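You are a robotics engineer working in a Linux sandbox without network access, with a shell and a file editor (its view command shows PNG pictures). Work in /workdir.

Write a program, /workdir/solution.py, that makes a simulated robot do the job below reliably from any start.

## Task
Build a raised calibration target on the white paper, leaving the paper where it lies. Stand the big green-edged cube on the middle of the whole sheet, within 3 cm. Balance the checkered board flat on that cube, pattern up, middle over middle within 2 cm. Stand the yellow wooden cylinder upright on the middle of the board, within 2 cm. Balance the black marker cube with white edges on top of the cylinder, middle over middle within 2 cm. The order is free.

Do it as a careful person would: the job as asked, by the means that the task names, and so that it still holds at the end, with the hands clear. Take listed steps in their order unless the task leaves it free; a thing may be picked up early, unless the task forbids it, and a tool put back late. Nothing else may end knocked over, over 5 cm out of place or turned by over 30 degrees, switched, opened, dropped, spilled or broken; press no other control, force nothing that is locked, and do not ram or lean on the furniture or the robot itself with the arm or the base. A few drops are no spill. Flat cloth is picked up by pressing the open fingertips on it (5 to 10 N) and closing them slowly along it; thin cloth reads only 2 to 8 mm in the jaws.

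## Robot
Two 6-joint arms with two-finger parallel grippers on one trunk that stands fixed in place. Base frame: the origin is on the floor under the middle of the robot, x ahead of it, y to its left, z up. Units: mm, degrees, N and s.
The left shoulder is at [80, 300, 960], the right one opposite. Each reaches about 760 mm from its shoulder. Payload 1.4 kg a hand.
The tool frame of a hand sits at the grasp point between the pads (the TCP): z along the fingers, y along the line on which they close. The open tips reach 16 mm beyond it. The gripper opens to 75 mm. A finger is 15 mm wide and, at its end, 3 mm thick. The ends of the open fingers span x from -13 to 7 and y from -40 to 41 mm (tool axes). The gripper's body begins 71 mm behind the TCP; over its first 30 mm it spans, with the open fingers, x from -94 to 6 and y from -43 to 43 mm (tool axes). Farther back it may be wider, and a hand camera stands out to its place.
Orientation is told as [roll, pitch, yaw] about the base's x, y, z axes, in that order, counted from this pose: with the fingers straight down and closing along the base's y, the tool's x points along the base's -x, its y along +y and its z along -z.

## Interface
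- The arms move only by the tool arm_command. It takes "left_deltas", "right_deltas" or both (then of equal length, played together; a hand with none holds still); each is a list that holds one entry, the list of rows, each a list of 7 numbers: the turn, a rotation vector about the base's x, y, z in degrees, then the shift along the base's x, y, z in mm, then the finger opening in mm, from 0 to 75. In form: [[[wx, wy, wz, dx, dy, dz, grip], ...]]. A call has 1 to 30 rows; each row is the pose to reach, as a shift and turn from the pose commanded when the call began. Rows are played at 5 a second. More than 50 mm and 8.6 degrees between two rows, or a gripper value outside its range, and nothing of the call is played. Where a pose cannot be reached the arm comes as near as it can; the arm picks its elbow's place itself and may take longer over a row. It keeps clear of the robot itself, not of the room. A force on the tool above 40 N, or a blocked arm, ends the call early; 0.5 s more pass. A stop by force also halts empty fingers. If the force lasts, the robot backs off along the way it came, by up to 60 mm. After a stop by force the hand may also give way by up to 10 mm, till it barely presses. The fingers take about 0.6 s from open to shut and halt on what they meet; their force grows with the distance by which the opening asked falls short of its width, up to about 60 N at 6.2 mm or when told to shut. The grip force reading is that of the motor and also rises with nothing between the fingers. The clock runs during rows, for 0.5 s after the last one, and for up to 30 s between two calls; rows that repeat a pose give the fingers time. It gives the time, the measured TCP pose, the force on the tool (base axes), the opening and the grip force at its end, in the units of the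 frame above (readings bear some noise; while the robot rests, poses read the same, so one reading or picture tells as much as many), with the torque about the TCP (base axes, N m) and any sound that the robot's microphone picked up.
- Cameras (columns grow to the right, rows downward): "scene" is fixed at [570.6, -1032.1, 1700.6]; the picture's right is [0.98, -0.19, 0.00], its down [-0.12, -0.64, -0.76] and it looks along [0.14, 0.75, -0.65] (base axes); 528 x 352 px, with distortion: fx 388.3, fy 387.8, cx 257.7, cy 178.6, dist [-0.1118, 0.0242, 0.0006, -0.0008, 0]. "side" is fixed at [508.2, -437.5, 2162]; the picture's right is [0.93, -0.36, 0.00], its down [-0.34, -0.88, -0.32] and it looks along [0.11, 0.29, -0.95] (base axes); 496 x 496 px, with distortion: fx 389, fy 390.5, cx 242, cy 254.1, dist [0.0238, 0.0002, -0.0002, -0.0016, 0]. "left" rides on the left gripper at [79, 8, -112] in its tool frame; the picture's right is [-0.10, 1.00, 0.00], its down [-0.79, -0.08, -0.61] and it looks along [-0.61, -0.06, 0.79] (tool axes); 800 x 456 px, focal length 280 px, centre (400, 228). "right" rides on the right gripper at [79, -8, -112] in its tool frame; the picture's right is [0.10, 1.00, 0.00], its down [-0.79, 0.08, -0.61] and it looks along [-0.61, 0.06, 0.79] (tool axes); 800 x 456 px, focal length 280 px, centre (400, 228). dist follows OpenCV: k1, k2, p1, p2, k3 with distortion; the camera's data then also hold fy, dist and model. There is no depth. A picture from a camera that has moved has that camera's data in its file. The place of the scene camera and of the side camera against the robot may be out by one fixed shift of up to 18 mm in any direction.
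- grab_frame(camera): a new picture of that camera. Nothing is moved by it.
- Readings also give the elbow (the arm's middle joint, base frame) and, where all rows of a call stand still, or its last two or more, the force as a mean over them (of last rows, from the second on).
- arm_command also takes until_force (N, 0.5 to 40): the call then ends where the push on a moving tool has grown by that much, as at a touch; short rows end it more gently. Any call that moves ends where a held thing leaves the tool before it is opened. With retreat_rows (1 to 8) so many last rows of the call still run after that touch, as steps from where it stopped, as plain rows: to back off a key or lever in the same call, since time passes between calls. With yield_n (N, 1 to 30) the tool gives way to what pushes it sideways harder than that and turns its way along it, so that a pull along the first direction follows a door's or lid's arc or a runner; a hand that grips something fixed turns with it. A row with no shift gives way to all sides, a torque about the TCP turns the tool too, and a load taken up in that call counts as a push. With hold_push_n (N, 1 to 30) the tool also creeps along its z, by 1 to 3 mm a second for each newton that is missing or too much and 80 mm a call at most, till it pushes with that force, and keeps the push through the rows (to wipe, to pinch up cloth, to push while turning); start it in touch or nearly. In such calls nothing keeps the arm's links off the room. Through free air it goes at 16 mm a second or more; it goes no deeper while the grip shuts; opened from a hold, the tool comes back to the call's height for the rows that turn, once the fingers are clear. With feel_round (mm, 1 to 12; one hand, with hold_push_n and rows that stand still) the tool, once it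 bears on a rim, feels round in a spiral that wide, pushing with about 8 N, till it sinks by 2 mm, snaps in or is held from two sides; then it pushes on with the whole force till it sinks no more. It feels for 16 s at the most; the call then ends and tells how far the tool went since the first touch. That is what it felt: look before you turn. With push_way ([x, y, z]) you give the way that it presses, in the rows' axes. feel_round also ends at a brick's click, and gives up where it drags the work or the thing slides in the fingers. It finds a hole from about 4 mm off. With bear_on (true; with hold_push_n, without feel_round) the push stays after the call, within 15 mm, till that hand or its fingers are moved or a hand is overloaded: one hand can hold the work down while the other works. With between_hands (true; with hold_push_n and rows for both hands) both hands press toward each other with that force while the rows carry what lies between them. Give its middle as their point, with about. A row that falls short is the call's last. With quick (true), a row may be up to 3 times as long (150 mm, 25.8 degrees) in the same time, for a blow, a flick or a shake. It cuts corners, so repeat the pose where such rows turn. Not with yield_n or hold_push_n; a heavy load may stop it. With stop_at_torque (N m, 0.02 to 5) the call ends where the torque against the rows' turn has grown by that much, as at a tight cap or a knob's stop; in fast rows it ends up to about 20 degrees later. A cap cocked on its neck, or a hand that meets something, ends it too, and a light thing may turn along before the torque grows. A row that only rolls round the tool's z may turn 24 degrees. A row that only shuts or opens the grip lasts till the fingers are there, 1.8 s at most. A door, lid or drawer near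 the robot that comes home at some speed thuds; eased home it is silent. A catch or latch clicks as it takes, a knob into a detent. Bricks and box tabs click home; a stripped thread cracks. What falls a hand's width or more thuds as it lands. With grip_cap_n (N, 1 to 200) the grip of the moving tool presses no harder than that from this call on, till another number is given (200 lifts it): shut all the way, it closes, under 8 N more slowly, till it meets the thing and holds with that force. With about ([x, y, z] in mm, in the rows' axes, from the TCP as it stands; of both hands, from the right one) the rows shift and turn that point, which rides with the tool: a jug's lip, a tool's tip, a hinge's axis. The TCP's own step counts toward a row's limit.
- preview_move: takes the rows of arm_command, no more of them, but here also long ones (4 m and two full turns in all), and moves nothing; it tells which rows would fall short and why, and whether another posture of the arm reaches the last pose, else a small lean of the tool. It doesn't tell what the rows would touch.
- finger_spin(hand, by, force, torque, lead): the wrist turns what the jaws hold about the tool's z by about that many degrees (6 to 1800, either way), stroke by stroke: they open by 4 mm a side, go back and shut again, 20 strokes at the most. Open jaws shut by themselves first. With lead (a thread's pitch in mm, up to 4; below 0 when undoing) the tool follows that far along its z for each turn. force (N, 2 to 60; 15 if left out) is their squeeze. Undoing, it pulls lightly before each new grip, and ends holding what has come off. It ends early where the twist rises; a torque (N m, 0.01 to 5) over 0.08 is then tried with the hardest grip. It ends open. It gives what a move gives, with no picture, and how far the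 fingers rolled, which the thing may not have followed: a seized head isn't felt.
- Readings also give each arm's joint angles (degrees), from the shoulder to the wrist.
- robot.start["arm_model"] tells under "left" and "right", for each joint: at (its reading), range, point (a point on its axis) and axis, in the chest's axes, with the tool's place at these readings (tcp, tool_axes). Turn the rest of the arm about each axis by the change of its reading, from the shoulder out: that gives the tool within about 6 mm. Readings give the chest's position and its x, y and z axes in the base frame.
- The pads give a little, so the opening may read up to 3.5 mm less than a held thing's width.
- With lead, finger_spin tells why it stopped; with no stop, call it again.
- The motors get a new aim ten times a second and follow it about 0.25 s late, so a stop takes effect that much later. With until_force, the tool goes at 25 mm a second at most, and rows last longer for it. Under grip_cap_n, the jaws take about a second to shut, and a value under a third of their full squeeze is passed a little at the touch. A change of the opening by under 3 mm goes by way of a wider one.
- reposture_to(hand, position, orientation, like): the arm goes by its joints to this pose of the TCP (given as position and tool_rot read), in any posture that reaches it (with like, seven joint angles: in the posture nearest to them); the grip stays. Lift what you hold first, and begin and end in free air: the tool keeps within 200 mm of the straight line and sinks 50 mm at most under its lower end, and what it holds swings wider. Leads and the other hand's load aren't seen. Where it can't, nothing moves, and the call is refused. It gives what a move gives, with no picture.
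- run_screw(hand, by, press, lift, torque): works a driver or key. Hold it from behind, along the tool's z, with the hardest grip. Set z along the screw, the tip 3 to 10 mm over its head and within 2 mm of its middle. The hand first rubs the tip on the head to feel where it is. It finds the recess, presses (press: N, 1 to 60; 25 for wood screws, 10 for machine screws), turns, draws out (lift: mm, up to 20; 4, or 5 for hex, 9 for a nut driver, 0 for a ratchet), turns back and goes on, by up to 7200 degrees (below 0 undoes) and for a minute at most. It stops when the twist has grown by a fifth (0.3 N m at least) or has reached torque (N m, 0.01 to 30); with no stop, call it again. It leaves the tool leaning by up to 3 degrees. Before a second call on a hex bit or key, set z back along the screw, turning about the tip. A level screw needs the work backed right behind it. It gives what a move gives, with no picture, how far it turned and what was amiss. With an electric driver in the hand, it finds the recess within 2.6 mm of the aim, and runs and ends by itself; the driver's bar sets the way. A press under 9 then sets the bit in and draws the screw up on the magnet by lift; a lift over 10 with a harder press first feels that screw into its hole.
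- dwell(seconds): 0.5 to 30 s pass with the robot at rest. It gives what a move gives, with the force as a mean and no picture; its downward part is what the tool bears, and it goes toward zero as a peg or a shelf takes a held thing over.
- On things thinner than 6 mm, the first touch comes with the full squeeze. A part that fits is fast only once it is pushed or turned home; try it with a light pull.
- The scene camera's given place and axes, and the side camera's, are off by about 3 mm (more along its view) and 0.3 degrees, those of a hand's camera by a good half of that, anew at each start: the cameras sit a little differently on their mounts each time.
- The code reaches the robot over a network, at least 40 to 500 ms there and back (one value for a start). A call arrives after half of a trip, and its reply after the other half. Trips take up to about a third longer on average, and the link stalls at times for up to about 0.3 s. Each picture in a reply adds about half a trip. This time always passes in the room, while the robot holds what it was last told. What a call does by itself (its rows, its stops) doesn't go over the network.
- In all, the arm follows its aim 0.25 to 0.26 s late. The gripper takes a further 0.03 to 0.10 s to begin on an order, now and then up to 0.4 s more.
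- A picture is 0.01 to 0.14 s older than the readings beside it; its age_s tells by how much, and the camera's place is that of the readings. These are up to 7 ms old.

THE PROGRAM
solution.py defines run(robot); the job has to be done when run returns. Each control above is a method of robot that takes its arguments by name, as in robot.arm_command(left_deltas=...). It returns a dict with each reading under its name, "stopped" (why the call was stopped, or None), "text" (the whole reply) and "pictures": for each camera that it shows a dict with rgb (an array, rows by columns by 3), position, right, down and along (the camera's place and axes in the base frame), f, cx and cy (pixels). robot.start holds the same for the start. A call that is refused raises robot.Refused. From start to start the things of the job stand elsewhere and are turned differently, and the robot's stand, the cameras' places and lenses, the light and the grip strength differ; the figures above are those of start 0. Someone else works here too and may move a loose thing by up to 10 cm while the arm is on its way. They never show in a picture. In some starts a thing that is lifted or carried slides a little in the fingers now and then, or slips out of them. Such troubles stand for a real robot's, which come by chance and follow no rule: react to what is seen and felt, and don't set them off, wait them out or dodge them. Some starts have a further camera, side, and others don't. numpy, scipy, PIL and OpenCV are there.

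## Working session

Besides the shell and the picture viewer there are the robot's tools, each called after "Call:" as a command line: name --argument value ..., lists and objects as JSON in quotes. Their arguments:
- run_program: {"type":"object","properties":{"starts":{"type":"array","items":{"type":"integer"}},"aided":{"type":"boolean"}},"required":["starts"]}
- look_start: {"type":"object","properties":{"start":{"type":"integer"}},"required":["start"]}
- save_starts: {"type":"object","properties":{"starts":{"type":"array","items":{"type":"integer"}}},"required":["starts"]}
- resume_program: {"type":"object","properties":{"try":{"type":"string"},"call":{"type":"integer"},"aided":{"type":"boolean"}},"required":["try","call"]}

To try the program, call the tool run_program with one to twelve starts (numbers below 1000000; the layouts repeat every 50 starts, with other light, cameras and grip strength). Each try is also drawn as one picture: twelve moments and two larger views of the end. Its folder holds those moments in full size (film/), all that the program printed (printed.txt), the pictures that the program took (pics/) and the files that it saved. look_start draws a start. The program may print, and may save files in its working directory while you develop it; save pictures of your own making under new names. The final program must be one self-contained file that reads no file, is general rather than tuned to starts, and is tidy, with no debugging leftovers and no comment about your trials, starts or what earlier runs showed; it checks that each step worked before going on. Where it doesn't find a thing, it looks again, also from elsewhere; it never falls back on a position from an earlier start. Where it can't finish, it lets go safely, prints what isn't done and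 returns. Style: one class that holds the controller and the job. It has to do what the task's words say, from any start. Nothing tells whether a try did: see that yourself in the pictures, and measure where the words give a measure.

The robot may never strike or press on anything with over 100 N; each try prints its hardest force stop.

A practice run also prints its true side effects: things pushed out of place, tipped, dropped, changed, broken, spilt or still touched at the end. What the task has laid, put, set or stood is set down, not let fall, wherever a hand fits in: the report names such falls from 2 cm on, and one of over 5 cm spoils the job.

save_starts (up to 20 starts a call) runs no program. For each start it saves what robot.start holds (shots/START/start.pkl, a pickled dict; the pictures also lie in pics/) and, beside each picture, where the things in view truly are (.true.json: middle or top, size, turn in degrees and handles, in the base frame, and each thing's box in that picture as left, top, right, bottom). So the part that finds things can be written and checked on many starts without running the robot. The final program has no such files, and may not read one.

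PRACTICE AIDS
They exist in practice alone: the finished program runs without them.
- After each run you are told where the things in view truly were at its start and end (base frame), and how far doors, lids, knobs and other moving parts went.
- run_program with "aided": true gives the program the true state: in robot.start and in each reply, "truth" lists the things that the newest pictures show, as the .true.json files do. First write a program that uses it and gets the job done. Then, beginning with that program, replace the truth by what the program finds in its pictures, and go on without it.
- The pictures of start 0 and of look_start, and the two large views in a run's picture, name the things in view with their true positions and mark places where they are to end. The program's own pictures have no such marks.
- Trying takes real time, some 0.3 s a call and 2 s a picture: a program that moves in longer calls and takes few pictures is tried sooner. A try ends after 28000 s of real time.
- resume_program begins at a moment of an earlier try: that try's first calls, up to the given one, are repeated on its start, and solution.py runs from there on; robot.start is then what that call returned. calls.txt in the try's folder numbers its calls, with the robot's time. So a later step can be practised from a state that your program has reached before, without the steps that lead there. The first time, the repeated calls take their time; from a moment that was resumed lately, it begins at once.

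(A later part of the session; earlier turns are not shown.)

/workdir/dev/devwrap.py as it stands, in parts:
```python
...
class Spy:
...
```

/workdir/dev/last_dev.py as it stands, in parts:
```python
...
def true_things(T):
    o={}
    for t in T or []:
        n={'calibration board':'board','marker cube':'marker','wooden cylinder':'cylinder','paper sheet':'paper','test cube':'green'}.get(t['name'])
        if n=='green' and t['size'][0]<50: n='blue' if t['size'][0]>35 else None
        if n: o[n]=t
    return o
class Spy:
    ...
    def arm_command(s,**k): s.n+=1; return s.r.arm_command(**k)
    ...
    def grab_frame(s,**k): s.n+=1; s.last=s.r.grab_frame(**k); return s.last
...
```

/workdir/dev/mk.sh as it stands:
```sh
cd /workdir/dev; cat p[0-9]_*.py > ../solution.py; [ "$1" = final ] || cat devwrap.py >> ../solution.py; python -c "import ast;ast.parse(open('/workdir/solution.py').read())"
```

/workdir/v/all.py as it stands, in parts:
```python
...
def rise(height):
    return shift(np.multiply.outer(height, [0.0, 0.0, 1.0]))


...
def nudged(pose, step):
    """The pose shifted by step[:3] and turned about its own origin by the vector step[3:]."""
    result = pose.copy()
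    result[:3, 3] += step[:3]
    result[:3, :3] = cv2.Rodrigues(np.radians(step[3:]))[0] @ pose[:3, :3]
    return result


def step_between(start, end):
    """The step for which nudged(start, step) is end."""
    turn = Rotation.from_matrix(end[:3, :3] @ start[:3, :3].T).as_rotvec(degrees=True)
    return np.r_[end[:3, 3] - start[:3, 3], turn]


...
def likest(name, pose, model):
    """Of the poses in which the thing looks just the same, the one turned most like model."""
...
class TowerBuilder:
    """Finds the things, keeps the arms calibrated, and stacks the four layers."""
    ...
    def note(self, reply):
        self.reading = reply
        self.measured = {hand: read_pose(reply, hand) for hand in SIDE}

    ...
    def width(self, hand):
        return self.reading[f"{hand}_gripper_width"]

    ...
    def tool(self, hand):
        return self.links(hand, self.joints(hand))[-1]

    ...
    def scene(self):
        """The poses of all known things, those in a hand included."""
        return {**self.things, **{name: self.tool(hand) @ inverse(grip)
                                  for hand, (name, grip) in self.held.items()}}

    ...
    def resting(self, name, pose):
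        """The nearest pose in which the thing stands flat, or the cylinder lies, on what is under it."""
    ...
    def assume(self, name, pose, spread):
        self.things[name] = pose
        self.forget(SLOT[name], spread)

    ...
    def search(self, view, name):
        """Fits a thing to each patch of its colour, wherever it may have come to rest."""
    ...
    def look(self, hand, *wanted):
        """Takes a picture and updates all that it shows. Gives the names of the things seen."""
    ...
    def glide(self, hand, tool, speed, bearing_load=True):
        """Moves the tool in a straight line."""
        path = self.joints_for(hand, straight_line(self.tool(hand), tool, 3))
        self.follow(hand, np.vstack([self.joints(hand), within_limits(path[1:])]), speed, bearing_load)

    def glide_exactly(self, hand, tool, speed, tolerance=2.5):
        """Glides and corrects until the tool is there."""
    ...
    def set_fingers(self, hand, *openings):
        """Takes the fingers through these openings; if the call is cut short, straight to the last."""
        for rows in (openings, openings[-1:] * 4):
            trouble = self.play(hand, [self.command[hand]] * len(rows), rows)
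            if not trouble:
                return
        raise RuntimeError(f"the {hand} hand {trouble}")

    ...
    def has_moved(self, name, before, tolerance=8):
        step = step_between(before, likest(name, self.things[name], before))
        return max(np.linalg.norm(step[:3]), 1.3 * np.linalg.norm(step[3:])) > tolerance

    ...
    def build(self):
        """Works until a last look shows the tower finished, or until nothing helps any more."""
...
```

Call:
resume_program --try "020_start27" --call 40 --aided true

```text
start 27: the program ran to its end; ended at 97 s after 10 calls; force stops 0; side effects: none; picture: runs/034_start27/film.png
truly, at the start (base frame, mm): test cube middle [549.0, 258.0, 890.0], turned -64.0 degrees; workbench top top [764.0, 20.0, 860.0], turned -90.0 degrees; calibration board middle [511.0, -257.0, 869.0], turned -90.0 degrees; wooden cylinder middle [608.0, -123.0, 895.0], turned 56.0 degrees; marker cube middle [454.0, 145.0, 885.0], turned 147.0 degrees; test cube middle [680.0, -300.0, 880.0], turned -90.0 degrees; paper sheet middle [630.0, 70.0, 860.0], its own corners [[527.0, 213.0, 860.0], [517.0, -66.0, 861.0], [733.0, -73.0, 860.0], [743.0, 206.0, 861.0]], 100% lying open
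truly, at the end (base frame, mm): test cube middle [665.0, 44.0, 890.0], turned -122.0 degrees; workbench top top [764.0, 20.0, 860.0], turned -90.0 degrees; calibration board middle [511.0, -257.0, 869.0], turned -90.0 degrees; wooden cylinder middle [608.0, -123.0, 895.0], turned 56.0 degrees; marker cube middle [454.0, 145.0, 885.0], turned 147.0 degrees; paper sheet middle [632.0, 60.0, 860.0], its own corners [[519.0, 196.0, 860.0], [529.0, -83.0, 861.0], [744.0, -76.0, 860.0], [735.0, 203.0, 861.0]], 100% lying open; test cube middle [680.0, -300.0, 880.0], turned -90.0 degrees; sensor plug middle [1026.0, -140.0, 866.0], turned 36.0 degrees
58.0 91.5 [632.3, 64.7, 905.4] 60.0 12.1 [-3.5, 1.6, 2.6]
open [([633.0, 66.0, 891.0], -131.0, 1), ([631.0, 68.0, 860.0], None, None)]
62.25 93.6 [632.3, 64.9, 906.2] 62.5 0.1 [1.2, -0.4, 0.0]
open [([665.0, 44.0, 890.0], -122.0, 180), ([632.0, 60.0, 860.0], None, None)]
66.5 95.1 [632.3, 64.9, 906.1] 66.7 0.1 [0.6, 0.1, 0.4]
open [([665.0, 44.0, 890.0], -122.0, 180), ([632.0, 60.0, 860.0], None, None)]
70.75 96.2 [632.3, 64.9, 906.1] 70.7 0.0 [0.8, -0.4, 0.2]
open [([665.0, 44.0, 890.0], -122.0, 180), ([632.0, 60.0, 860.0], None, None)]
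75.0 97.2 [632.3, 64.9, 906.1] 74.8 0.1 [1.7, -1.1, 0.0]
open [([665.0, 44.0, 890.0], -122.0, 180), ([632.0, 60.0, 860.0], None, None)]
```

```bash
cd /workdir; cat > solution.py <<'E'
import numpy as np
def run(robot):
    def see(tag):
        r=robot.grab_frame(camera='left')
        print(tag,[(t['centre'],t.get('yaw'),t.get('tilt'),t.get('own_corners')) for t in r['truth'] if t['name']=='paper sheet' or t['name']=='test cube' and t['size'][0]>50])
    for dz in [3,3,3,3,3]:
        r=robot.arm_command(left_deltas=[[[0,0,0,0,0,dz,0]]*3])
        print(r['time_s'],r['left_position'],r['left_gripper_width'],r['left_grip_force'],r['left_ft_force'],r['left_ft_torque'])
        see('lift')
    r=robot.arm_command(left_deltas=[[[0,0,0,0,0,0,float(w)] for w in [*np.linspace(58,75,5),75]]])
    see('open')
E
```

```text
(no output)
```

Call:
resume_program --try "020_start27" --call 40 --aided true

```text
start 27: the program ran to its end; ended at 100 s after 12 calls; force stops 0; side effects: none; picture: runs/035_start27/film.png
truly, at the start (base frame, mm): test cube middle [549.0, 258.0, 890.0], turned -64.0 degrees; workbench top top [764.0, 20.0, 860.0], turned -90.0 degrees; calibration board middle [511.0, -257.0, 869.0], turned -90.0 degrees; wooden cylinder middle [608.0, -123.0, 895.0], turned 56.0 degrees; marker cube middle [454.0, 145.0, 885.0], turned 147.0 degrees; test cube middle [680.0, -300.0, 880.0], turned -90.0 degrees; paper sheet middle [630.0, 70.0, 860.0], its own corners [[527.0, 213.0, 860.0], [517.0, -66.0, 861.0], [733.0, -73.0, 860.0], [743.0, 206.0, 861.0]], 100% lying open
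truly, at the end (base frame, mm): test cube middle [623.0, 71.0, 890.0], turned -131.0 degrees; workbench top top [764.0, 20.0, 860.0], turned -90.0 degrees; calibration board middle [511.0, -257.0, 869.0], turned -90.0 degrees; wooden cylinder middle [608.0, -123.0, 895.0], turned 56.0 degrees; marker cube middle [454.0, 145.0, 885.0], turned 147.0 degrees; paper sheet middle [629.0, 69.0, 860.0], its own corners [[525.0, 212.0, 860.0], [518.0, -68.0, 861.0], [733.0, -73.0, 860.0], [741.0, 206.0, 861.0]], 100% lying open; test cube middle [680.0, -300.0, 880.0], turned -90.0 degrees
91.9 [632.0, 65.0, 905.6] 59.9 50.6 [-4.5, 0.7, 0.9] [0.0, 0.03, 0.01]
lift [([633.0, 66.0, 891.0], -131.0, 1, None), ([631.0, 68.0, 860.0], None, None, [[528.0, 211.0, 860.0], [518.0, -68.0, 861.0], [734.0, -75.0, 860.0], [743.0, 204.0, 861.0]])]
93.2 [629.2, 66.0, 905.4] 59.9 50.4 [-7.0, 3.5, -1.3] [-0.01, 0.01, 0.01]
lift [([630.0, 67.0, 890.0], -131.0, 0, None), ([629.0, 69.0, 860.0], None, None, [[525.0, 211.0, 860.0], [518.0, -68.0, 861.0], [734.0, -74.0, 860.0], [741.0, 206.0, 861.0]])]
94.6 [627.1, 66.4, 905.8] 59.9 50.8 [-7.3, 3.0, -1.5] [-0.09, -0.05, 0.01]
lift [([628.0, 68.0, 891.0], -131.0, 1, None), ([629.0, 69.0, 860.0], None, None, [[525.0, 211.0, 860.0], [518.0, -68.0, 861.0], [734.0, -74.0, 860.0], [741.0, 206.0, 861.0]])]
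96.0 [626.3, 67.4, 905.8] 59.9 50.5 [-7.0, 2.2, -1.9] [-0.05, -0.07, 0.0]
lift [([626.0, 69.0, 891.0], -131.0, 1, None), ([629.0, 69.0, 860.0], None, None, [[525.0, 211.0, 860.0], [518.0, -68.0, 861.0], [733.0, -74.0, 860.0], [741.0, 206.0, 861.0]])]
97.3 [624.5, 67.4, 906.7] 59.9 50.5 [-6.7, 2.4, -1.1] [-0.05, 0.05, -0.05]
lift [([625.0, 69.0, 891.0], -131.0, 2, None), ([629.0, 69.0, 860.0], None, None, [[525.0, 211.0, 860.0], [518.0, -68.0, 861.0], [733.0, -74.0, 860.0], [741.0, 206.0, 861.0]])]
open [([623.0, 71.0, 890.0], -131.0, 0, None), ([629.0, 69.0, 860.0], None, None, [[525.0, 212.0, 860.0], [518.0, -68.0, 861.0], [733.0, -73.0, 860.0], [741.0, 206.0, 861.0]])]
```

```bash
cd /workdir/dev; cat > poptest.py <<'E'

class Pop(Dev):
    def tr(s,hand):
        TowerBuilder.look(s,hand); T=true_things(s.robot.last.get('truth')); return T.get('green'),T.get('paper')
    def set_down(s,hand,target):
        if s.held[hand][0]!='green' or np.hypot(*(target[:2,3]-s.things['paper'][:2,3]))>40: return super().set_down(hand,target)
        rng=s.rng; home=target; ideal=s.held[hand][1]
        while s.count<30:
            policy=s.count%2; s.count+=1
            name,grip=s.held[hand]
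            target=nudged(home,[*rng.uniform(-14,6,1),*rng.uniform(-14,14,1),0,0,0,rng.uniform(-6,6)])
            s.glide_exactly(hand,rise(HOVER)@target@grip,SLOW,4)
            a,pa=s.tr(hand); name,grip=s.held[hand]
            if policy==0:
                s.glide(hand, rise(-1.5) @ target @ grip, CREEPING)
                s.glide(hand, s.tool(hand), CREEPING, bearing_load=False)
                if s.scene()[name][2, 3] > target[2, 3] + 5: s.glide(hand, target @ grip, CREEPING, bearing_load=False)
            else:
                s.glide(hand, rise(2.0) @ target @ grip, CREEPING)
            pose=s.scene()[name]; t0=s.tool(hand)
            s.set_fingers(hand, *np.linspace(GRIP_WIDTH[name] - 2, APPROACH_WIDTH[name], 5), APPROACH_WIDTH[name])
            del s.held[hand]
            s.assume(name, s.resting(name, pose), [4, 4, 0.4, 0.25, 0.25, 4])
            t1=s.tool(hand); b,pb=s.tr(hand)
            d=np.array(b['centre'])[:2]-a['centre'][:2] if a and b else np.array([99,99])
            print('POP?',policy,'gap %.1f'%(pose[2,3]-target[2,3]),'d',d,'|%d|'%np.hypot(*d),'tilt',a and a.get('tilt',0),b and b.get('tilt',0),'dp',np.array(pb['centre'])[:2]-pa['centre'][:2] if pa and pb else '','tool',step_between(t0,t1)[:3],file=open('pops.txt','a'))
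            if s.has_moved(name,pose,9) or s.count>=30: break
            s.glide_exactly(hand,likest(name,s.things[name],target)@ideal,SLOW,2.5)
            s.set_fingers(hand, *np.linspace(APPROACH_WIDTH[name], GRIP_WIDTH[name] - 8, 6)[1:], 0, 0)
            s.held[hand]=name,ideal; del s.things[name]
            s.glide(hand,rise(20)@s.tool(hand),SLOW)
        s.doubted.add('green'); s.fallen.add('green')
        s.glide(hand, s.tool(hand) @ rise(-BACK_OFF), SLOW)
        s.look(hand)
    def next_layer(s): return 'green' if s.count<30 else None
def run(robot):
    b=Pop(Spy(robot)); b.count=0; b.rng=np.random.default_rng(int(robot.start['left_position'][0]*10))
    b.build()
E
sh mk.sh; cat poptest.py >> ../solution.py
```

```text
(no output)
```

Call:
run_program --starts '[250,251,252,253,254,255,256,258,259,261,262,263]' --aided true

```text
start 250: the program ran to its end; ended at 796 s after 370 calls; force stops 1, the hardest at 40 N; side effects: none; picture: runs/036_start250/film.png
truly, at the start (base frame, mm): test cube middle [418.0, 218.0, 890.0], turned 4.0 degrees; workbench top top [764.0, -30.0, 860.0], turned -90.0 degrees; calibration board middle [426.0, -257.0, 869.0], turned -90.0 degrees; wooden cylinder middle [550.0, -310.0, 895.0], turned -117.0 degrees; marker cube middle [437.0, -31.0, 885.0], turned -5.0 degrees; test cube middle [673.0, -350.0, 880.0], turned -90.0 degrees; paper sheet middle [630.0, 20.0, 860.0], its own corners [[527.0, 163.0, 860.0], [517.0, -116.0, 861.0], [733.0, -123.0, 860.0], [743.0, 156.0, 861.0]], 100% lying open
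truly, at the end (base frame, mm): test cube middle [662.0, 6.0, 890.0], turned 65.0 degrees; workbench top top [764.0, -30.0, 860.0], turned -90.0 degrees; calibration board middle [426.0, -257.0, 869.0], turned -90.0 degrees; wooden cylinder middle [550.0, -310.0, 895.0], turned -117.0 degrees; marker cube middle [437.0, -31.0, 885.0], turned -5.0 degrees; test cube middle [673.0, -350.0, 880.0], turned -90.0 degrees
offsets [13.6  inf  inf  inf]

start 251: the program ran to its end; ended at 822 s after 369 calls; force stops 0; side effects: none; picture: runs/036_start251/film.png
truly, at the start (base frame, mm): test cube middle [600.0, 204.0, 890.0], turned 48.0 degrees; workbench top top [764.0, -80.0, 860.0], turned -90.0 degrees; calibration board middle [481.0, -282.0, 869.0], turned -90.0 degrees; wooden cylinder middle [666.0, -239.0, 895.0], turned 23.0 degrees; marker cube middle [413.0, 80.0, 885.0], turned -168.0 degrees; test cube middle [664.0, -400.0, 880.0], turned -90.0 degrees; paper sheet middle [630.0, -30.0, 860.0], its own corners [[527.0, 113.0, 860.0], [517.0, -166.0, 861.0], [733.0, -173.0, 860.0], [743.0, 106.0, 861.0]], 100% lying open
truly, at the end (base frame, mm): test cube middle [658.0, -25.0, 890.0], turned -176.0 degrees; workbench top top [764.0, -80.0, 860.0], turned -90.0 degrees; calibration board middle [481.0, -282.0, 869.0], turned -90.0 degrees; wooden cylinder middle [666.0, -239.0, 895.0], turned 23.0 degrees; marker cube middle [413.0, 80.0, 885.0], turned -168.0 degrees; test cube middle [664.0, -400.0, 880.0], turned -90.0 degrees
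offsets [14.2  inf  inf  inf]

start 252: the program ran to its end; ended at 713 s after 359 calls; force stops 2, the hardest at 40 N; side effects: none; picture: runs/036_start252/film.png
truly, at the start (base frame, mm): test cube middle [483.0, 290.0, 890.0], turned 101.0 degrees; workbench top top [764.0, -30.0, 860.0], turned -90.0 degrees; calibration board middle [481.0, -319.0, 869.0], turned -90.0 degrees; wooden cylinder middle [653.0, -178.0, 895.0], turned 151.0 degrees; marker cube middle [479.0, 11.0, 885.0], turned -169.0 degrees; test cube middle [667.0, -350.0, 880.0], turned -90.0 degrees; paper sheet middle [630.0, 20.0, 860.0], its own corners [[527.0, 163.0, 860.0], [517.0, -116.0, 861.0], [733.0, -123.0, 860.0], [743.0, 156.0, 861.0]], 100% lying open
truly, at the end (base frame, mm): test cube middle [628.0, 14.0, 890.0], turned 55.0 degrees; workbench top top [764.0, -30.0, 860.0], turned -90.0 degrees; calibration board middle [481.0, -319.0, 869.0], turned -90.0 degrees; wooden cylinder middle [653.0, -178.0, 895.0], turned 151.0 degrees; marker cube middle [479.0, 11.0, 885.0], turned -169.0 degrees; test cube middle [667.0, -350.0, 880.0], turned -90.0 degrees
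offsets [16.3  inf  inf  inf]

start 253: the program ran to its end; ended at 162 s after 71 calls; force stops 0; side effects: green cube was dropped, not set down; test cube was let fall 5 cm into its place; picture: runs/036_start253/film.png
truly, at the start (base frame, mm): test cube middle [530.0, 232.0, 890.0], turned -151.0 degrees; workbench top top [764.0, -30.0, 860.0], turned -90.0 degrees; calibration board middle [494.0, -307.0, 869.0], turned -90.0 degrees; wooden cylinder middle [593.0, -169.0, 895.0], turned 71.0 degrees; marker cube middle [446.0, -8.0, 885.0], turned -11.0 degrees; test cube middle [658.0, -350.0, 880.0], turned -90.0 degrees; paper sheet middle [630.0, 20.0, 860.0], its own corners [[527.0, 163.0, 860.0], [517.0, -116.0, 861.0], [733.0, -123.0, 860.0], [743.0, 156.0, 861.0]], 100% lying open
truly, at the end (base frame, mm): test cube middle [749.0, -19.0, 890.0], turned 178.0 degrees; workbench top top [764.0, -30.0, 860.0], turned -90.0 degrees; calibration board middle [494.0, -307.0, 869.0], turned -90.0 degrees; wooden cylinder middle [593.0, -169.0, 895.0], turned 71.0 degrees; marker cube middle [446.0, -8.0, 885.0], turned -11.0 degrees; test cube middle [658.0, -350.0, 880.0], turned -90.0 degrees
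Setback: no way to take the green cube.
Setback: no way to take the green cube.
Setback: no way to take the green cube.
Setback: no way to take the green cube.
Setback: no way to take the green cube.
Setback: no way to take the green cube.
Setback: no way to take the green cube.
Setback: no way to take the green cube.
Setback: no way to take the green cube.
Setback: no way to take the green cube.
Setback: no way to take the green cube.
Setback: no way to take the green cube.
Setback: no way to take the green cube.
Setback: no way to take the green cube.
Setback: no way to take the green cube.
offsets [inf inf inf inf]

start 254: the program ran to its end; ended at 863 s after 397 calls; force stops 0; side effects: none; picture: runs/036_start254/film.png
truly, at the start (base frame, mm): test cube middle [530.0, 264.0, 890.0], turned -136.0 degrees; workbench top top [764.0, -30.0, 860.0], turned -90.0 degrees; calibration board middle [440.0, -312.0, 869.0], turned -90.0 degrees; wooden cylinder middle [629.0, -268.0, 895.0], turned 130.0 degrees; marker cube middle [480.0, -4.0, 885.0], turned 137.0 degrees; test cube middle [661.0, -350.0, 880.0], turned -90.0 degrees; paper sheet middle [630.0, 20.0, 860.0], its own corners [[527.0, 163.0, 860.0], [517.0, -116.0, 861.0], [733.0, -123.0, 860.0], [743.0, 156.0, 861.0]], 100% lying open
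truly, at the end (base frame, mm): test cube middle [654.0, 8.0, 890.0], turned 31.0 degrees; workbench top top [764.0, -30.0, 860.0], turned -90.0 degrees; calibration board middle [440.0, -312.0, 869.0], turned -90.0 degrees; wooden cylinder middle [629.0, -268.0, 895.0], turned 130.0 degrees; marker cube middle [480.0, -4.0, 885.0], turned 137.0 degrees; test cube middle [661.0, -350.0, 880.0], turned -90.0 degrees
Setback: the left hand is held up.
offsets [4.8 inf inf inf]

start 255: the program ran to its end; ended at 706 s after 352 calls; force stops 0; side effects: target sheet was pushed out of place; picture: runs/036_start255/film.png
truly, at the start (base frame, mm): test cube middle [500.0, 190.0, 890.0], turned 19.0 degrees; workbench top top [714.0, -80.0, 860.0], turned -90.0 degrees; calibration board middle [387.0, -173.0, 869.0], turned -90.0 degrees; wooden cylinder middle [757.0, -225.0, 895.0], turned 161.0 degrees; marker cube middle [398.0, 104.0, 885.0], turned 91.0 degrees; test cube middle [664.0, -425.0, 880.0], turned -90.0 degrees; paper sheet middle [580.0, -30.0, 860.0], its own corners [[477.0, 113.0, 860.0], [467.0, -166.0, 861.0], [683.0, -173.0, 860.0], [693.0, 106.0, 861.0]], 100% lying open
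truly, at the end (base frame, mm): test cube middle [642.0, -20.0, 890.0], turned 78.0 degrees; workbench top top [714.0, -80.0, 860.0], turned -90.0 degrees; calibration board middle [387.0, -173.0, 869.0], turned -90.0 degrees; wooden cylinder middle [757.0, -225.0, 895.0], turned 161.0 degrees; marker cube middle [398.0, 104.0, 885.0], turned 91.0 degrees; test cube middle [664.0, -425.0, 880.0], turned -90.0 degrees
Setback: the place for the green cube has moved.
offsets [ 6. inf inf inf]

start 256: the program ran to its end; ended at 865 s after 393 calls; force stops 0; side effects: none; picture: runs/036_start256/film.png
truly, at the start (base frame, mm): test cube middle [528.0, 220.0, 890.0], turned -108.0 degrees; workbench top top [764.0, -80.0, 860.0], turned -90.0 degrees; calibration board middle [444.0, -370.0, 869.0], turned -90.0 degrees; wooden cylinder middle [561.0, -341.0, 895.0], turned -126.0 degrees; marker cube middle [414.0, 159.0, 885.0], turned -23.0 degrees; test cube middle [670.0, -400.0, 880.0], turned -90.0 degrees; paper sheet middle [630.0, -30.0, 860.0], its own corners [[527.0, 113.0, 860.0], [517.0, -166.0, 861.0], [733.0, -173.0, 860.0], [743.0, 106.0, 861.0]], 100% lying open
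truly, at the end (base frame, mm): test cube middle [605.0, -95.0, 890.0], turned -33.0 degrees; workbench top top [764.0, -80.0, 860.0], turned -90.0 degrees; calibration board middle [444.0, -370.0, 869.0], turned -90.0 degrees; wooden cylinder middle [561.0, -341.0, 895.0], turned -126.0 degrees; marker cube middle [414.0, 159.0, 885.0], turned -23.0 degrees; test cube middle [670.0, -400.0, 880.0], turned -90.0 degrees
Setback: the left hand is held up.
offsets [35.6  inf  inf  inf]

start 258: the program ran to its end; ended at 683 s after 361 calls; force stops 0; side effects: none; picture: runs/036_start258/film.png
truly, at the start (base frame, mm): test cube middle [537.0, 206.0, 890.0], turned 47.0 degrees; workbench top top [764.0, -30.0, 860.0], turned -90.0 degrees; calibration board middle [488.0, -312.0, 869.0], turned -90.0 degrees; wooden cylinder middle [717.0, -167.0, 895.0], turned 101.0 degrees; marker cube middle [447.0, 18.0, 885.0], turned 40.0 degrees; test cube middle [684.0, -350.0, 880.0], turned -90.0 degrees; paper sheet middle [630.0, 20.0, 860.0], its own corners [[527.0, 163.0, 860.0], [517.0, -116.0, 861.0], [733.0, -123.0, 860.0], [743.0, 156.0, 861.0]], 100% lying open
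truly, at the end (base frame, mm): test cube middle [695.0, -26.0, 890.0], turned 49.0 degrees; workbench top top [764.0, -30.0, 860.0], turned -90.0 degrees; calibration board middle [488.0, -312.0, 869.0], turned -90.0 degrees; wooden cylinder middle [717.0, -167.0, 895.0], turned 101.0 degrees; marker cube middle [447.0, 18.0, 885.0], turned 40.0 degrees; test cube middle [684.0, -350.0, 880.0], turned -90.0 degrees
offsets [inf inf inf inf]

start 259: the program ran to its end; ended at 754 s after 367 calls; force stops 0; side effects: none; picture: runs/036_start259/film.png
truly, at the start (base frame, mm): test cube middle [585.0, 303.0, 890.0], turned 84.0 degrees; workbench top top [764.0, -30.0, 860.0], turned -90.0 degrees; calibration board middle [420.0, -353.0, 869.0], turned -90.0 degrees; wooden cylinder middle [549.0, -250.0, 895.0], turned 114.0 degrees; marker cube middle [403.0, -25.0, 885.0], turned -78.0 degrees; test cube middle [667.0, -350.0, 880.0], turned -90.0 degrees; paper sheet middle [630.0, 20.0, 860.0], its own corners [[527.0, 163.0, 860.0], [517.0, -116.0, 861.0], [733.0, -123.0, 860.0], [743.0, 156.0, 861.0]], 100% lying open
truly, at the end (base frame, mm): test cube middle [634.0, 8.0, 890.0], turned 44.0 degrees; workbench top top [764.0, -30.0, 860.0], turned -90.0 degrees; calibration board middle [420.0, -353.0, 869.0], turned -90.0 degrees; wooden cylinder middle [549.0, -250.0, 895.0], turned 114.0 degrees; marker cube middle [403.0, -25.0, 885.0], turned -78.0 degrees; test cube middle [667.0, -350.0, 880.0], turned -90.0 degrees
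offsets [4.3 inf inf inf]

start 261: the program ran to its end; ended at 738 s after 334 calls; force stops 1, the hardest at 40 N; side effects: none; picture: runs/036_start261/film.png
truly, at the start (base frame, mm): test cube middle [597.0, 205.0, 890.0], turned -65.0 degrees; workbench top top [764.0, -30.0, 860.0], turned -90.0 degrees; calibration board middle [614.0, -288.0, 869.0], turned -90.0 degrees; wooden cylinder middle [657.0, -149.0, 895.0], turned -86.0 degrees; marker cube middle [436.0, 105.0, 885.0], turned 154.0 degrees; test cube middle [714.0, -373.0, 880.0], turned -90.0 degrees; paper sheet middle [630.0, 20.0, 860.0], its own corners [[527.0, 163.0, 860.0], [517.0, -116.0, 861.0], [733.0, -123.0, 860.0], [743.0, 156.0, 861.0]], 100% lying open
truly, at the end (base frame, mm): test cube middle [629.0, 31.0, 890.0], turned -24.0 degrees; workbench top top [764.0, -30.0, 860.0], turned -90.0 degrees; calibration board middle [614.0, -288.0, 869.0], turned -90.0 degrees; wooden cylinder middle [657.0, -149.0, 895.0], turned -86.0 degrees; marker cube middle [436.0, 105.0, 885.0], turned 154.0 degrees
Setback: the left hand stopped in row 3 (left hand): the force on the tool passed its limit at 40 N (the readings are from after the stop); the commanded pose is now the measured one.
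offsets [17.6  inf  inf  inf]

start 262: the program ran to its end; ended at 773 s after 343 calls; force stops 1, the hardest at 40 N; side effects: none; picture: runs/036_start262/film.png
truly, at the start (base frame, mm): test cube middle [455.0, 260.0, 890.0], turned -130.0 degrees; workbench top top [764.0, -30.0, 860.0], turned -90.0 degrees; calibration board middle [442.0, -366.0, 869.0], turned -90.0 degrees; wooden cylinder middle [685.0, -256.0, 895.0], turned 73.0 degrees; marker cube middle [476.0, -1.0, 885.0], turned 171.0 degrees; test cube middle [666.0, -350.0, 880.0], turned -90.0 degrees; paper sheet middle [630.0, 20.0, 860.0], its own corners [[527.0, 163.0, 860.0], [517.0, -116.0, 861.0], [733.0, -123.0, 860.0], [743.0, 156.0, 861.0]], 100% lying open
truly, at the end (base frame, mm): test cube middle [626.0, 19.0, 890.0], turned -123.0 degrees; workbench top top [764.0, -30.0, 860.0], turned -90.0 degrees; calibration board middle [442.0, -366.0, 869.0], turned -90.0 degrees; wooden cylinder middle [685.0, -256.0, 895.0], turned 73.0 degrees; marker cube middle [476.0, -1.0, 885.0], turned 171.0 degrees; test cube middle [666.0, -350.0, 880.0], turned -90.0 degrees
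offsets [29.1  inf  inf  inf]

start 263: the program ran to its end; ended at 691 s after 354 calls; force stops 1, the hardest at 40 N; side effects: none; picture: runs/036_start263/film.png
truly, at the start (base frame, mm): test cube middle [410.0, 228.0, 890.0], turned -1.0 degrees; workbench top top [714.0, -80.0, 860.0], turned -90.0 degrees; calibration board middle [455.0, -342.0, 869.0], turned -90.0 degrees; wooden cylinder middle [613.0, -256.0, 895.0], turned 70.0 degrees; marker cube middle [426.0, 92.0, 885.0], turned 81.0 degrees; test cube middle [622.0, -400.0, 880.0], turned -90.0 degrees; paper sheet middle [580.0, -30.0, 860.0], its own corners [[477.0, 113.0, 860.0], [467.0, -166.0, 861.0], [683.0, -173.0, 860.0], [693.0, 106.0, 861.0]], 100% lying open
truly, at the end (base frame, mm): test cube middle [585.0, -35.0, 890.0], turned 3.0 degrees; workbench top top [714.0, -80.0, 860.0], turned -90.0 degrees; calibration board middle [455.0, -342.0, 869.0], turned -90.0 degrees; wooden cylinder middle [613.0, -256.0, 895.0], turned 70.0 degrees; marker cube middle [426.0, 92.0, 885.0], turned 81.0 degrees; test cube middle [622.0, -400.0, 880.0], turned -90.0 degrees
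offsets [10.4  inf  inf  inf]
```

```bash
cd /workdir/runs; python - <<'E'
import glob,re,collections
n=collections.Counter(); 
for f in sorted(glob.glob('036_*/pops.txt')):
    for i,l in enumerate(open(f)):
        p=int(l.split()[1]); d=int(re.search(r'\|(\d+)\|',l).group(1)); n[p,'all']+=1
        t=re.search(r'tilt (\S+) (\S+)',l).groups()
        flip=t[0]!='None' and t[1]!='None' and abs(float(t[0])-float(t[1]))>20
        if d>10 or flip: n[p,'pop']+=1; print(f[:12],i,l.strip())
print(n)
E
grep -h -B6 -A2 "TROUBLE" 036_start2{50,52,61,62,63}/log.txt | cut -c1-220; cat 036_start253/pops.txt
```

```text
036_start250 21 POP? 1 gap 3.1 d [16. -2.] |16| tilt 1 0 dp [ 36. -15.] tool [ 5.  -2.7 10.1]
036_start250 27 POP? 1 gap 5.2 d [ 23. -10.] |25| tilt 0 90 dp [ 1. -1.] tool [ 4.  -3.1 10.6]
036_start251 10 POP? 0 gap -1.0 d [ 9. -6.] |10| tilt 1 90 dp [-4.  9.] tool [-2.3  0.5 -4.2]
036_start251 13 POP? 1 gap 4.2 d [ 41. -26.] |48| tilt 89 180 dp [-1.  1.] tool [ 4.7 -1.8  8. ]
036_start252 3 POP? 1 gap 4.0 d [ 11. -12.] |16| tilt 0 180 dp [-3.  0.] tool [ 2.9 -2.5  3.1]
036_start252 23 POP? 1 gap 3.7 d [-16.  15.] |21| tilt 89 90 dp [0. 0.] tool [ 5.6 -2.4 14.3]
036_start253 1 POP? 1 gap 2.2 d [114. -45.] |122| tilt 1 180 dp [ 8. -5.] tool [ 5.3 -2.4 10.3]
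036_start254 9 POP? 1 gap 5.1 d [ 48. -12.] |49| tilt 0 180 dp [ 7. -6.] tool [-4.5  1.1 -6.3]
036_start254 19 POP? 0 gap -0.9 d [ 1. 13.] |13| tilt 180 180 dp [ 2. -3.] tool [-2.7 -1.3 -6.8]
036_start255 9 POP? 1 gap 2.9 d [ 32. -33.] |45| tilt 0 90 dp [3. 0.] tool [ 2.6 -2.5  1.7]
036_start256 1 POP? 1 gap 1.4 d [  8. -11.] |13| tilt 1 90 dp [-3. -3.] tool [ 2.5 -2.5  3.3]
036_start256 3 POP? 1 gap 3.0 d [ 25. -18.] |30| tilt 90 180 dp [-1. -2.] tool [ 3.9 -1.2  5.5]
036_start256 4 POP? 0 gap -0.2 d [-30.  15.] |33| tilt 179 180 dp [-1.  1.] tool [-1.2  0.9  0.3]
036_start256 21 POP? 1 gap -0.8 d [ 29. -23.] |37| tilt 180 90 dp [ 0. -1.] tool [ 3.1 -2.7  4.2]
036_start256 25 POP? 1 gap 1.6 d [20. 31.] |36| tilt 91 90 dp [1. 2.] tool [-0.4 -1.3 -0.6]
036_start256 26 POP? 0 gap -0.1 d [-15. -19.] |24| tilt 89 90 dp [-1.  1.] tool [ 0.  -0.2  0.1]
036_start256 29 POP? 1 gap 2.3 d [-27. -21.] |34| tilt 90 90 dp [1. 0.] tool [ 0.4 -1.6 -1.4]
036_start258 4 POP? 0 gap -1.1 d [ 20. -14.] |24| tilt 1 180 dp [-9. 16.] tool [-3.   1.  -3.1]
036_start258 6 POP? 0 gap -1.3 d [-3. -3.] |4| tilt 180 0 dp [-1. -1.] tool [-1.4 -0.8 -3.3]
036_start258 20 POP? 0 gap -0.9 d [7. 0.] |7| tilt 1 90 dp [0. 1.] tool [-1.8  0.3 -4.2]
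036_start258 28 POP? 0 gap -0.1 d [ 3. -1.] |3| tilt 90 180 dp [4. 0.] tool [-3.7  2.9 -5.8]
036_start258 29 POP? 1 gap 2.5 d [ 77. -62.] |98| tilt 180 0 dp [-1.  0.] tool [ 5.5 -3.   7.2]
036_start259 11 POP? 1 gap 4.5 d [18. -6.] |18| tilt 0 90 dp [-6.  3.] tool [ 4.7 -2.5  6. ]
036_start259 15 POP? 1 gap 1.6 d [20. -4.] |20| tilt 90 90 dp [1. 0.] tool [ 4.4 -0.8  3.2]
036_start262 20 POP? 0 gap -1.5 d [10. -4.] |10| tilt 0 90 dp [ 0. -1.] tool [-3.5  1.6 -6.7]
036_start262 21 POP? 1 gap 4.5 d [20. -6.] |20| tilt 90 180 dp [3. 1.] tool [ 4.6 -1.8  9.6]
036_start262 22 POP? 0 gap -1.6 d [-17.  10.] |19| tilt 180 90 dp [ 13. -10.] tool [-1.8  1.1 -5.2]
036_start262 23 POP? 1 gap 1.7 d [17. -5.] |17| tilt 90 0 dp [-1.  0.] tool [ 2.7 -0.7  2.1]
036_start262 28 POP? 0 gap -0.2 d [13. -2.] |13| tilt 0 180 dp [7. 1.] tool [-3.9  1.6 -5.6]
036_start263 21 POP? 1 gap 4.1 d [14. -6.] |15| tilt 0 90 dp [ 0. -1.] tool [ 2.6 -2.2  5.4]
Counter({(0, 'all'): 167, (1, 'all'): 165, (1, 'pop'): 19, (0, 'pop'): 11})
[147 326s]    glide l miss [-0.2 -1.7  3.2 -0.3 -0.1  0.3] F [ 6. -4. -2.] w 59.3 at [625.  31. 902.] el 66
[149 330s]    glide l miss [ 0.4  2.2 -3.   0.3 -0.1  0.2] F [-2.  0.  1.] w 59.3 at [627.  30. 895.] el 67
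[150 333s]    fingers l 75.0 74.7 0.0
[152 336s]    glide l miss [-2.6  2.6 -4.6  0.3  1.   0.1] F [ 4. -2. -1.] w 74.7 at [627.  34. 893.] el 68
[153 338s]    glide l miss [ 0.4 -1.1  1.2 -0.1 -0.2  0. ] F [ 2. -2. -2.] w 74.7 at [627.  34. 893.] el 68
[155 341s] RESTATE left dt 1.0 moved [ 0.8  0.   0.5 -0.  -0.3  0.2] dev [-0.8  0.  -0.5  0.   0.3 -0.2] None
[155 341s] TROUBLE stopped in row 4 (left hand): the force on the tool passed its limit at 40 N (the readings are from after the stop); the commanded pose is now the measured one 7 []
[156 342s]    fingers l 0 60.3 58.2
[157 345s]    glide l miss [-0.2  1.3 -3.   0.   0.3  0. ] F [-1. -0. -4.] w 60.3 at [630.  34. 916.] el 65
--
[238 474s]    glide l miss [-0.9  0.9  0.3 -0.1 -0.2 -0.2] F [-6.  2.  0.] w 59.5 at [625.  27. 892.] el 60
[239 477s]    unload l miss [ 0.9 -0.9 -0.5 -0.1 -0.1  0.1] F [-4.  2.  1.] w 59.5 at [624.  28. 892.] el 59
[240 479s]    fingers l 75.0 74.5 0.1
[242 482s]    glide l miss [-1.8 -0.9 -3.4  0.1  0.4  0.1] F [ 7. -2. -1.] w 74.5 at [625.  29. 894.] el 60
[243 484s]    glide l miss [-1.1  1.1 -0.5  0.1  0.5  0.2] F [-0.  0. -2.] w 74.5 at [625.  29. 894.] el 59
[245 486s] RESTATE left dt 0.9 moved [-1.1  0.5 -0.5  0.1  0.3  0. ] dev [ 1.1 -0.5  0.5 -0.1 -0.3 -0. ] None
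[245 486s] TROUBLE stopped in row 4 (left hand): the force on the tool passed its limit at 40 N (the readings are from after the stop); the commanded pose is now the measured one 7 []
[246 488s]    fingers l 0 59.7 51.9
[247 490s]    glide l miss [ 0.4  0.8 -2.8  0.   0.3  0. ] F [-1. -1. -5.] w 59.7 at [622.  30. 913.] el 56
--
[262 520s]    fingers l 75.0 74.6 0.0
[264 522s]    glide l miss [-0.9 -0.9 -4.   0.1  0.5 -0.1] F [-1.  0. -0.] w 74.6 at [630.  18. 895.] el 52
[265 524s]    glide l miss [ 0.8  2.3 -4.1  0.2  0.1  0.2] F [ 6. -3. -1.] w 74.6 at [630.  18. 895.] el 53
[266 526s]    glide l miss [-1.2 -0.9  2.9 -0.1  0.2 -0.2] F [ 0. -0. -2.] w 74.6 at [630.  18. 895.] el 52
[267 528s]    glide l miss [-1.3  2.1 -5.6  0.1  0.3  0.2] F [-3.  1. -2.] w 74.6 at [630.  18. 895.] el 54
[269 531s] RESTATE left dt 0.9 moved [ 0.5 -0.6  0.1 -0.2 -0.4 -0. ] dev [-0.5  0.6 -0.1  0.2  0.4  0. ] None
[269 531s] TROUBLE stopped in row 5 (left hand): the force on the tool passed its limit at 40 N (the readings are from after the stop); the commanded pose is now the measured one 7 []
[270 533s]    fingers l 0 59.7 51.9
[271 535s]    glide l miss [-0.7  1.2 -3.2  0.2  0.5  0. ] F [ 0.  0. -4.] w 59.7 at [629.  20. 909.] el 51
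--
[74 166s]    glide l miss [-4.7  2.7 -9.9  0.7  1.4  0.1] F [-3.  1.  1.] w 74.6 at [621.  24. 898.] el 52
[75 169s]    glide l miss [ 2.3 -1.1  5.1 -0.4 -1.1 -0.1] F [ 6. -4. -1.] w 74.6 at [621.  24. 898.] el 51
[76 171s]    glide l miss [ 1.8 -0.1  4.9 -0.3 -0.5  0. ] F [ 0. -1.  2.] w 74.6 at [621.  24. 898.] el 50
[77 173s]    glide l miss [ -5.9   1.1 -12.8   0.7   1.7  -0.1] F [-6.  3.  0.] w 74.6 at [621.  24. 898.] el 52
[78 176s]    fingers l 0 59.7 51.4
[80 178s] RESTATE left dt 1.0 moved [ 0.7 -0.1 -0.4 -0.1 -0.2  0. ] dev [ 1.5 -0.9  2.2 -0.2 -0.5  0. ] None
[80 178s] TROUBLE stopped in row 3 (left hand): the force on the tool passed its limit at 40 N (the readings are from after the stop); the commanded pose is now the measured one 10 []
[80 178s] Setback the left hand stopped in row 3 (left hand): the force on the tool passed its limit at 40 N (the readings are from after the stop); the commanded pose is now the measured one
[81 180s]    glide l miss [-0.3  1.3  1.8  0.1 -0.2  0.2] F [-1.  0. -3.] w 59.7 at [615.  26. 904.] el 49
--
[142 324s]    glide l miss [-1.   0.6 -2.5  0.1  0.2  0.1] F [ 0. -0. -4.] w 59.7 at [639.   8. 915.] el 49
[143 326s]    glide l miss [ 0.1  0.4 -2.  -0.2  0.3  0.1] F [ 8. -4. -1.] w 59.7 at [619.  27. 904.] el 66
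[145 331s]    glide l miss [-1.6 -1.2 -1.   0.1 -0.2 -0.4] F [ 1. -1.  1.] w 59.7 at [619.  26. 896.] el 68
[146 333s]    fingers l 75.0 74.5 0.2
[148 336s]    glide l miss [-0.4  1.2 -2.1  0.3  0.2  0.2] F [-0. -1.  2.] w 74.5 at [619.  26. 895.] el 68
[150 339s] RESTATE left dt 1.1 moved [-0.2 -0.3 -0.2  0.  -0.  -0.1] dev [ 0.2  0.3  0.2 -0.  -0.   0.1] None
[150 339s] TROUBLE stopped in row 4 (left hand): the force on the tool passed its limit at 40 N (the readings are from after the stop); the commanded pose is now the measured one 7 []
[151 340s]    fingers l 0 59.5 50.4
[152 343s]    glide l miss [ 0.3  0.6 -2.4  0.1  0.2  0.1] F [-0.  0. -4.] w 59.5 at [616.  27. 910.] el 65
--
[238 467s]    fingers l 0 59.7 55.4
[239 470s]    glide l miss [ 0.8  0.7  0.5  0.1 -0.1 -0.1] F [-1.  0. -4.] w 59.7 at [578. -31. 921.] el 52
[240 472s]    glide l miss [-0.4 -0.6 -0.4  0.1  0.1  0. ] F [ 1. -0.  1.] w 59.7 at [578. -35. 906.] el 54
[242 475s]    glide l miss [ 3.7 -1.8  1.6 -0.4 -0.9  0.2] F [ 4. -2.  2.] w 59.7 at [577. -39. 898.] el 55
[243 478s]    unload l miss [ 1.3 -0.9 -0.1 -0.1 -0.6 -0. ] F [ 4. -3.  3.] w 59.7 at [581. -40. 900.] el 55
[245 480s] RESTATE left dt 0.8 moved [ 0.2  0.4 -0.1  0.   0.   0. ] dev [-0.2 -0.4  0.1 -0.  -0.  -0. ] None
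[245 480s] TROUBLE fell short 6 []
[246 481s]    fingers l 75.0 74.8 0.1
[248 484s]    glide l miss [ 0.1 -0.3 -0.7 -0.   0.  -0.1] F [-5.  4.  0.] w 74.8 at [585. -37. 897.] el 51
--
[264 519s]    glide r miss [ 2.9  0.3  0.2  0.1 -0.4 -0.3] F [-8. -3. -1.] w 75.0 at [590. -33. 894.] el 62
[265 521s]    glide r miss [-4.2 -1.1 -5.5 -0.5  0.9  0.3] F [ 0.  0. -1.] w 75.0 at [590. -33. 894.] el 63
[266 523s]    glide r miss [ 3.9 -0.7  6.1  0.1 -0.9 -0.3] F [ 3.  2. -2.] w 75.0 at [590. -33. 894.] el 61
[267 525s]    glide r miss [-0.9  0.4 -2.1  0.   0.   0. ] F [-2. -0. -0.] w 75.0 at [590. -33. 894.] el 63
[268 525s] look17 r  pap[-7.8  1.3  0.6] gre[-7.1  1.4  0.7]t0/90 mar[-9.1  0.9  0.5]
[270 528s] RESTATE right dt 0.9 moved [-2.2 -1.4 -2.  -0.3  0.7 -0.2] dev [ 2.2  1.4  2.   0.3 -0.7  0.2] None
[270 528s] TROUBLE stopped in row 4 (right hand): the force on the tool passed its limit at 40 N (the readings are from after the stop); the commanded pose is now the measured one 7 []
[271 529s]    fingers r 0 59.9 55.0
[272 532s]    glide r miss [-0.1 -1.3 -1.1  0.1 -0.1  0. ] F [ 0. -0. -3.] w 59.9 at [586. -34. 920.] el 59
POP? 0 gap -1.0 d [3. 0.] |3| tilt 0 0 dp [1. 0.] tool [-3.6  1.4 -4.7]
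POP? 1 gap 2.2 d [114. -45.] |122| tilt 1 180 dp [ 8. -5.] tool [ 5.3 -2.4 10.3]
POP? 0 gap -9.1 d [0. 0.] |0| tilt 180 180 dp [0. 0.] tool [-1.1  0.6 -3.3]
```

```bash
cd /workdir; cat > solution.py <<'E'
import numpy as np
def run(robot):
    def see(tag):
        r=robot.grab_frame(camera='left')
        print(tag,[(t['centre'],t.get('yaw'),t.get('tilt')) for t in r['truth'] if t['name']=='paper sheet' or t['name']=='test cube' and t['size'][0]>50])
    for cap in [20,12,8,6,4,3,2,1]:
        r=robot.arm_command(left_deltas=[[[0,0,0,0,0,0,0]]*3],grip_cap_n=cap)
        print(cap,r['time_s'],r['left_position'],r['left_gripper_width'],r['left_grip_force'],r['left_ft_force'],r['left_ft_torque'],r['stopped'])
        see('cap')
    r=robot.arm_command(left_deltas=[[[0,0,0,0,0,0,float(w)] for w in [*np.linspace(58,75,5),75]]])
    print(r['time_s'],r['left_gripper_width'])
    see('open')
E
python - <<'E'
import glob,re,collections,numpy as np
rows=[]
for f in sorted(glob.glob('/workdir/runs/036_*/pops.txt')):
    for i,l in enumerate(open(f)):
        p=int(l.split()[1]); d=int(re.search(r'\|(\d+)\|',l).group(1)); g=float(l.split()[3])
        t=re.search(r'tilt (\S+) (\S+)',l).groups()
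        if 'None' in t: continue
        flip=abs(float(t[0])-float(t[1]))>20; t0=abs((float(t[0])+45)%90-45)
        rows.append((p,g,d>10 or flip,t0))
R=np.array(rows,float)
for p in (0,1):
    for a,b in ((-10,-1),(-1,0),(0,1),(1,2),(2,3),(3,4),(4,10)):
        m=(R[:,0]==p)&(R[:,1]>=a)&(R[:,1]<b); print(p,a,b,m.sum(),R[m,2].sum())
    for t in range(4): m=(R[:,0]==p)&(np.minimum(R[:,3],3)==t); print(' tilt',t,m.sum(),R[m,2].sum())
E
```

```text
0 -10 -1 69 4.0
0 -1 0 66 7.0
0 0 1 27 0.0
0 1 2 2 0.0
0 2 3 0 0.0
0 3 4 1 0.0
0 4 10 0 0.0
 tilt 0 108 6.0
 tilt 1 57 5.0
 tilt 2 1 0.0
 tilt 3 1 0.0
1 -10 -1 5 0.0
1 -1 0 30 1.0
1 0 1 41 0.0
1 1 2 33 4.0
1 2 3 20 4.0
1 3 4 18 3.0
1 4 10 18 7.0
 tilt 0 111 13.0
 tilt 1 48 6.0
 tilt 2 3 0.0
 tilt 3 3 0.0
```

Call:
resume_program --try "020_start27" --call 40 --aided true

```text
start 27: the program ran to its end; ended at 105 s after 18 calls; force stops 0; side effects: none; picture: runs/037_start27/film.png
truly, at the start (base frame, mm): test cube middle [549.0, 258.0, 890.0], turned -64.0 degrees; workbench top top [764.0, 20.0, 860.0], turned -90.0 degrees; calibration board middle [511.0, -257.0, 869.0], turned -90.0 degrees; wooden cylinder middle [608.0, -123.0, 895.0], turned 56.0 degrees; marker cube middle [454.0, 145.0, 885.0], turned 147.0 degrees; test cube middle [680.0, -300.0, 880.0], turned -90.0 degrees; paper sheet middle [630.0, 70.0, 860.0], its own corners [[527.0, 213.0, 860.0], [517.0, -66.0, 861.0], [733.0, -73.0, 860.0], [743.0, 206.0, 861.0]], 100% lying open
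truly, at the end (base frame, mm): test cube middle [632.0, 68.0, 890.0], turned -131.0 degrees; workbench top top [764.0, 20.0, 860.0], turned -90.0 degrees; calibration board middle [511.0, -257.0, 869.0], turned -90.0 degrees; wooden cylinder middle [608.0, -123.0, 895.0], turned 56.0 degrees; marker cube middle [454.0, 145.0, 885.0], turned 147.0 degrees; paper sheet middle [631.0, 69.0, 860.0], its own corners [[527.0, 211.0, 860.0], [520.0, -68.0, 861.0], [736.0, -73.0, 860.0], [743.0, 206.0, 861.0]], 100% lying open; test cube middle [680.0, -300.0, 880.0], turned -90.0 degrees; sensor plug middle [1026.0, -140.0, 866.0], turned 36.0 degrees
20 91.9 [632.4, 64.7, 905.5] 59.9 21.8 [-3.6, 1.0, 0.7] [0.02, 0.07, 0.02] None
cap [([633.0, 66.0, 891.0], -131.0, 1), ([631.0, 68.0, 860.0], None, None)]
12 93.2 [632.2, 64.7, 905.4] 59.9 10.3 [-3.8, 0.2, 0.4] [-0.09, -0.05, -0.02] None
cap [([633.0, 66.0, 891.0], -131.0, 1), ([631.0, 68.0, 860.0], None, None)]
8 94.6 [632.2, 64.8, 905.3] 59.9 10.0 [-2.6, 1.2, 1.1] [-0.11, -0.05, 0.01] None
cap [([633.0, 66.0, 891.0], -131.0, 1), ([631.0, 68.0, 860.0], None, None)]
6 96.0 [632.2, 64.8, 905.3] 59.9 5.4 [-3.2, 1.2, 1.6] [-0.09, -0.06, -0.01] None
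cap [([633.0, 66.0, 891.0], -131.0, 1), ([631.0, 68.0, 860.0], None, None)]
4 97.3 [632.2, 64.8, 905.3] 59.9 5.3 [-3.2, 0.5, 1.4] [-0.07, -0.05, 0.04] None
cap [([633.0, 66.0, 891.0], -131.0, 1), ([631.0, 68.0, 860.0], None, None)]
3 98.7 [632.2, 64.8, 905.3] 59.9 5.4 [-3.1, 0.6, 0.8] [-0.06, -0.07, -0.01] None
cap [([633.0, 66.0, 891.0], -131.0, 1), ([631.0, 68.0, 860.0], None, None)]
2 100.0 [632.3, 64.8, 905.3] 59.9 5.1 [-3.4, 1.4, 0.8] [-0.06, -0.06, 0.08] None
cap [([633.0, 66.0, 891.0], -131.0, 1), ([631.0, 68.0, 860.0], None, None)]
1 101.9 [632.0, 64.9, 905.1] 59.9 5.8 [-6.8, 2.4, -1.3] [-0.08, -0.02, -0.01] None
cap [([633.0, 66.0, 891.0], -131.0, 1), ([631.0, 68.0, 860.0], None, None)]
105.0 75.1
open [([632.0, 68.0, 890.0], -131.0, 0), ([631.0, 69.0, 860.0], None, None)]
```

```bash
cd /workdir/dev; python - <<'E'
s=open('poptest.py').read()
s=s.replace('''                s.glide(hand, rise(2.0) @ target @ grip, CREEPING)
''','''                for _ in range(3):
                    s.glide(hand, target @ grip, CREEPING)
                    if s.scene()[name][2, 3] < target[2, 3] + 1: break
''')
s=s.replace('''            s.set_fingers(hand, *np.linspace(GRIP_WIDTH[name] - 2, APPROACH_WIDTH[name], 5), APPROACH_WIDTH[name])
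''','''            for cap in (4,1):
                s.note(s.robot.arm_command(**{hand+'_deltas':[[[0]*7]*4]},grip_cap_n=cap))
            t2=s.tool(hand); ww=s.width(hand)
            s.set_fingers(hand, *np.linspace(GRIP_WIDTH[name] - 2, APPROACH_WIDTH[name], 5), APPROACH_WIDTH[name])
            s.note(s.robot.arm_command(**{hand+'_deltas':[[[0]*6+[75]]]},grip_cap_n=200))
''')
s=s.replace("'tool',step_between(t0,t1)[:3],","'tool',step_between(t0,t2)[:3],step_between(t2,t1)[:3],ww,")
open('poptest.py','w').write(s)
E
sh mk.sh; cat poptest.py >> ../solution.py
```

```text
(no output)
```

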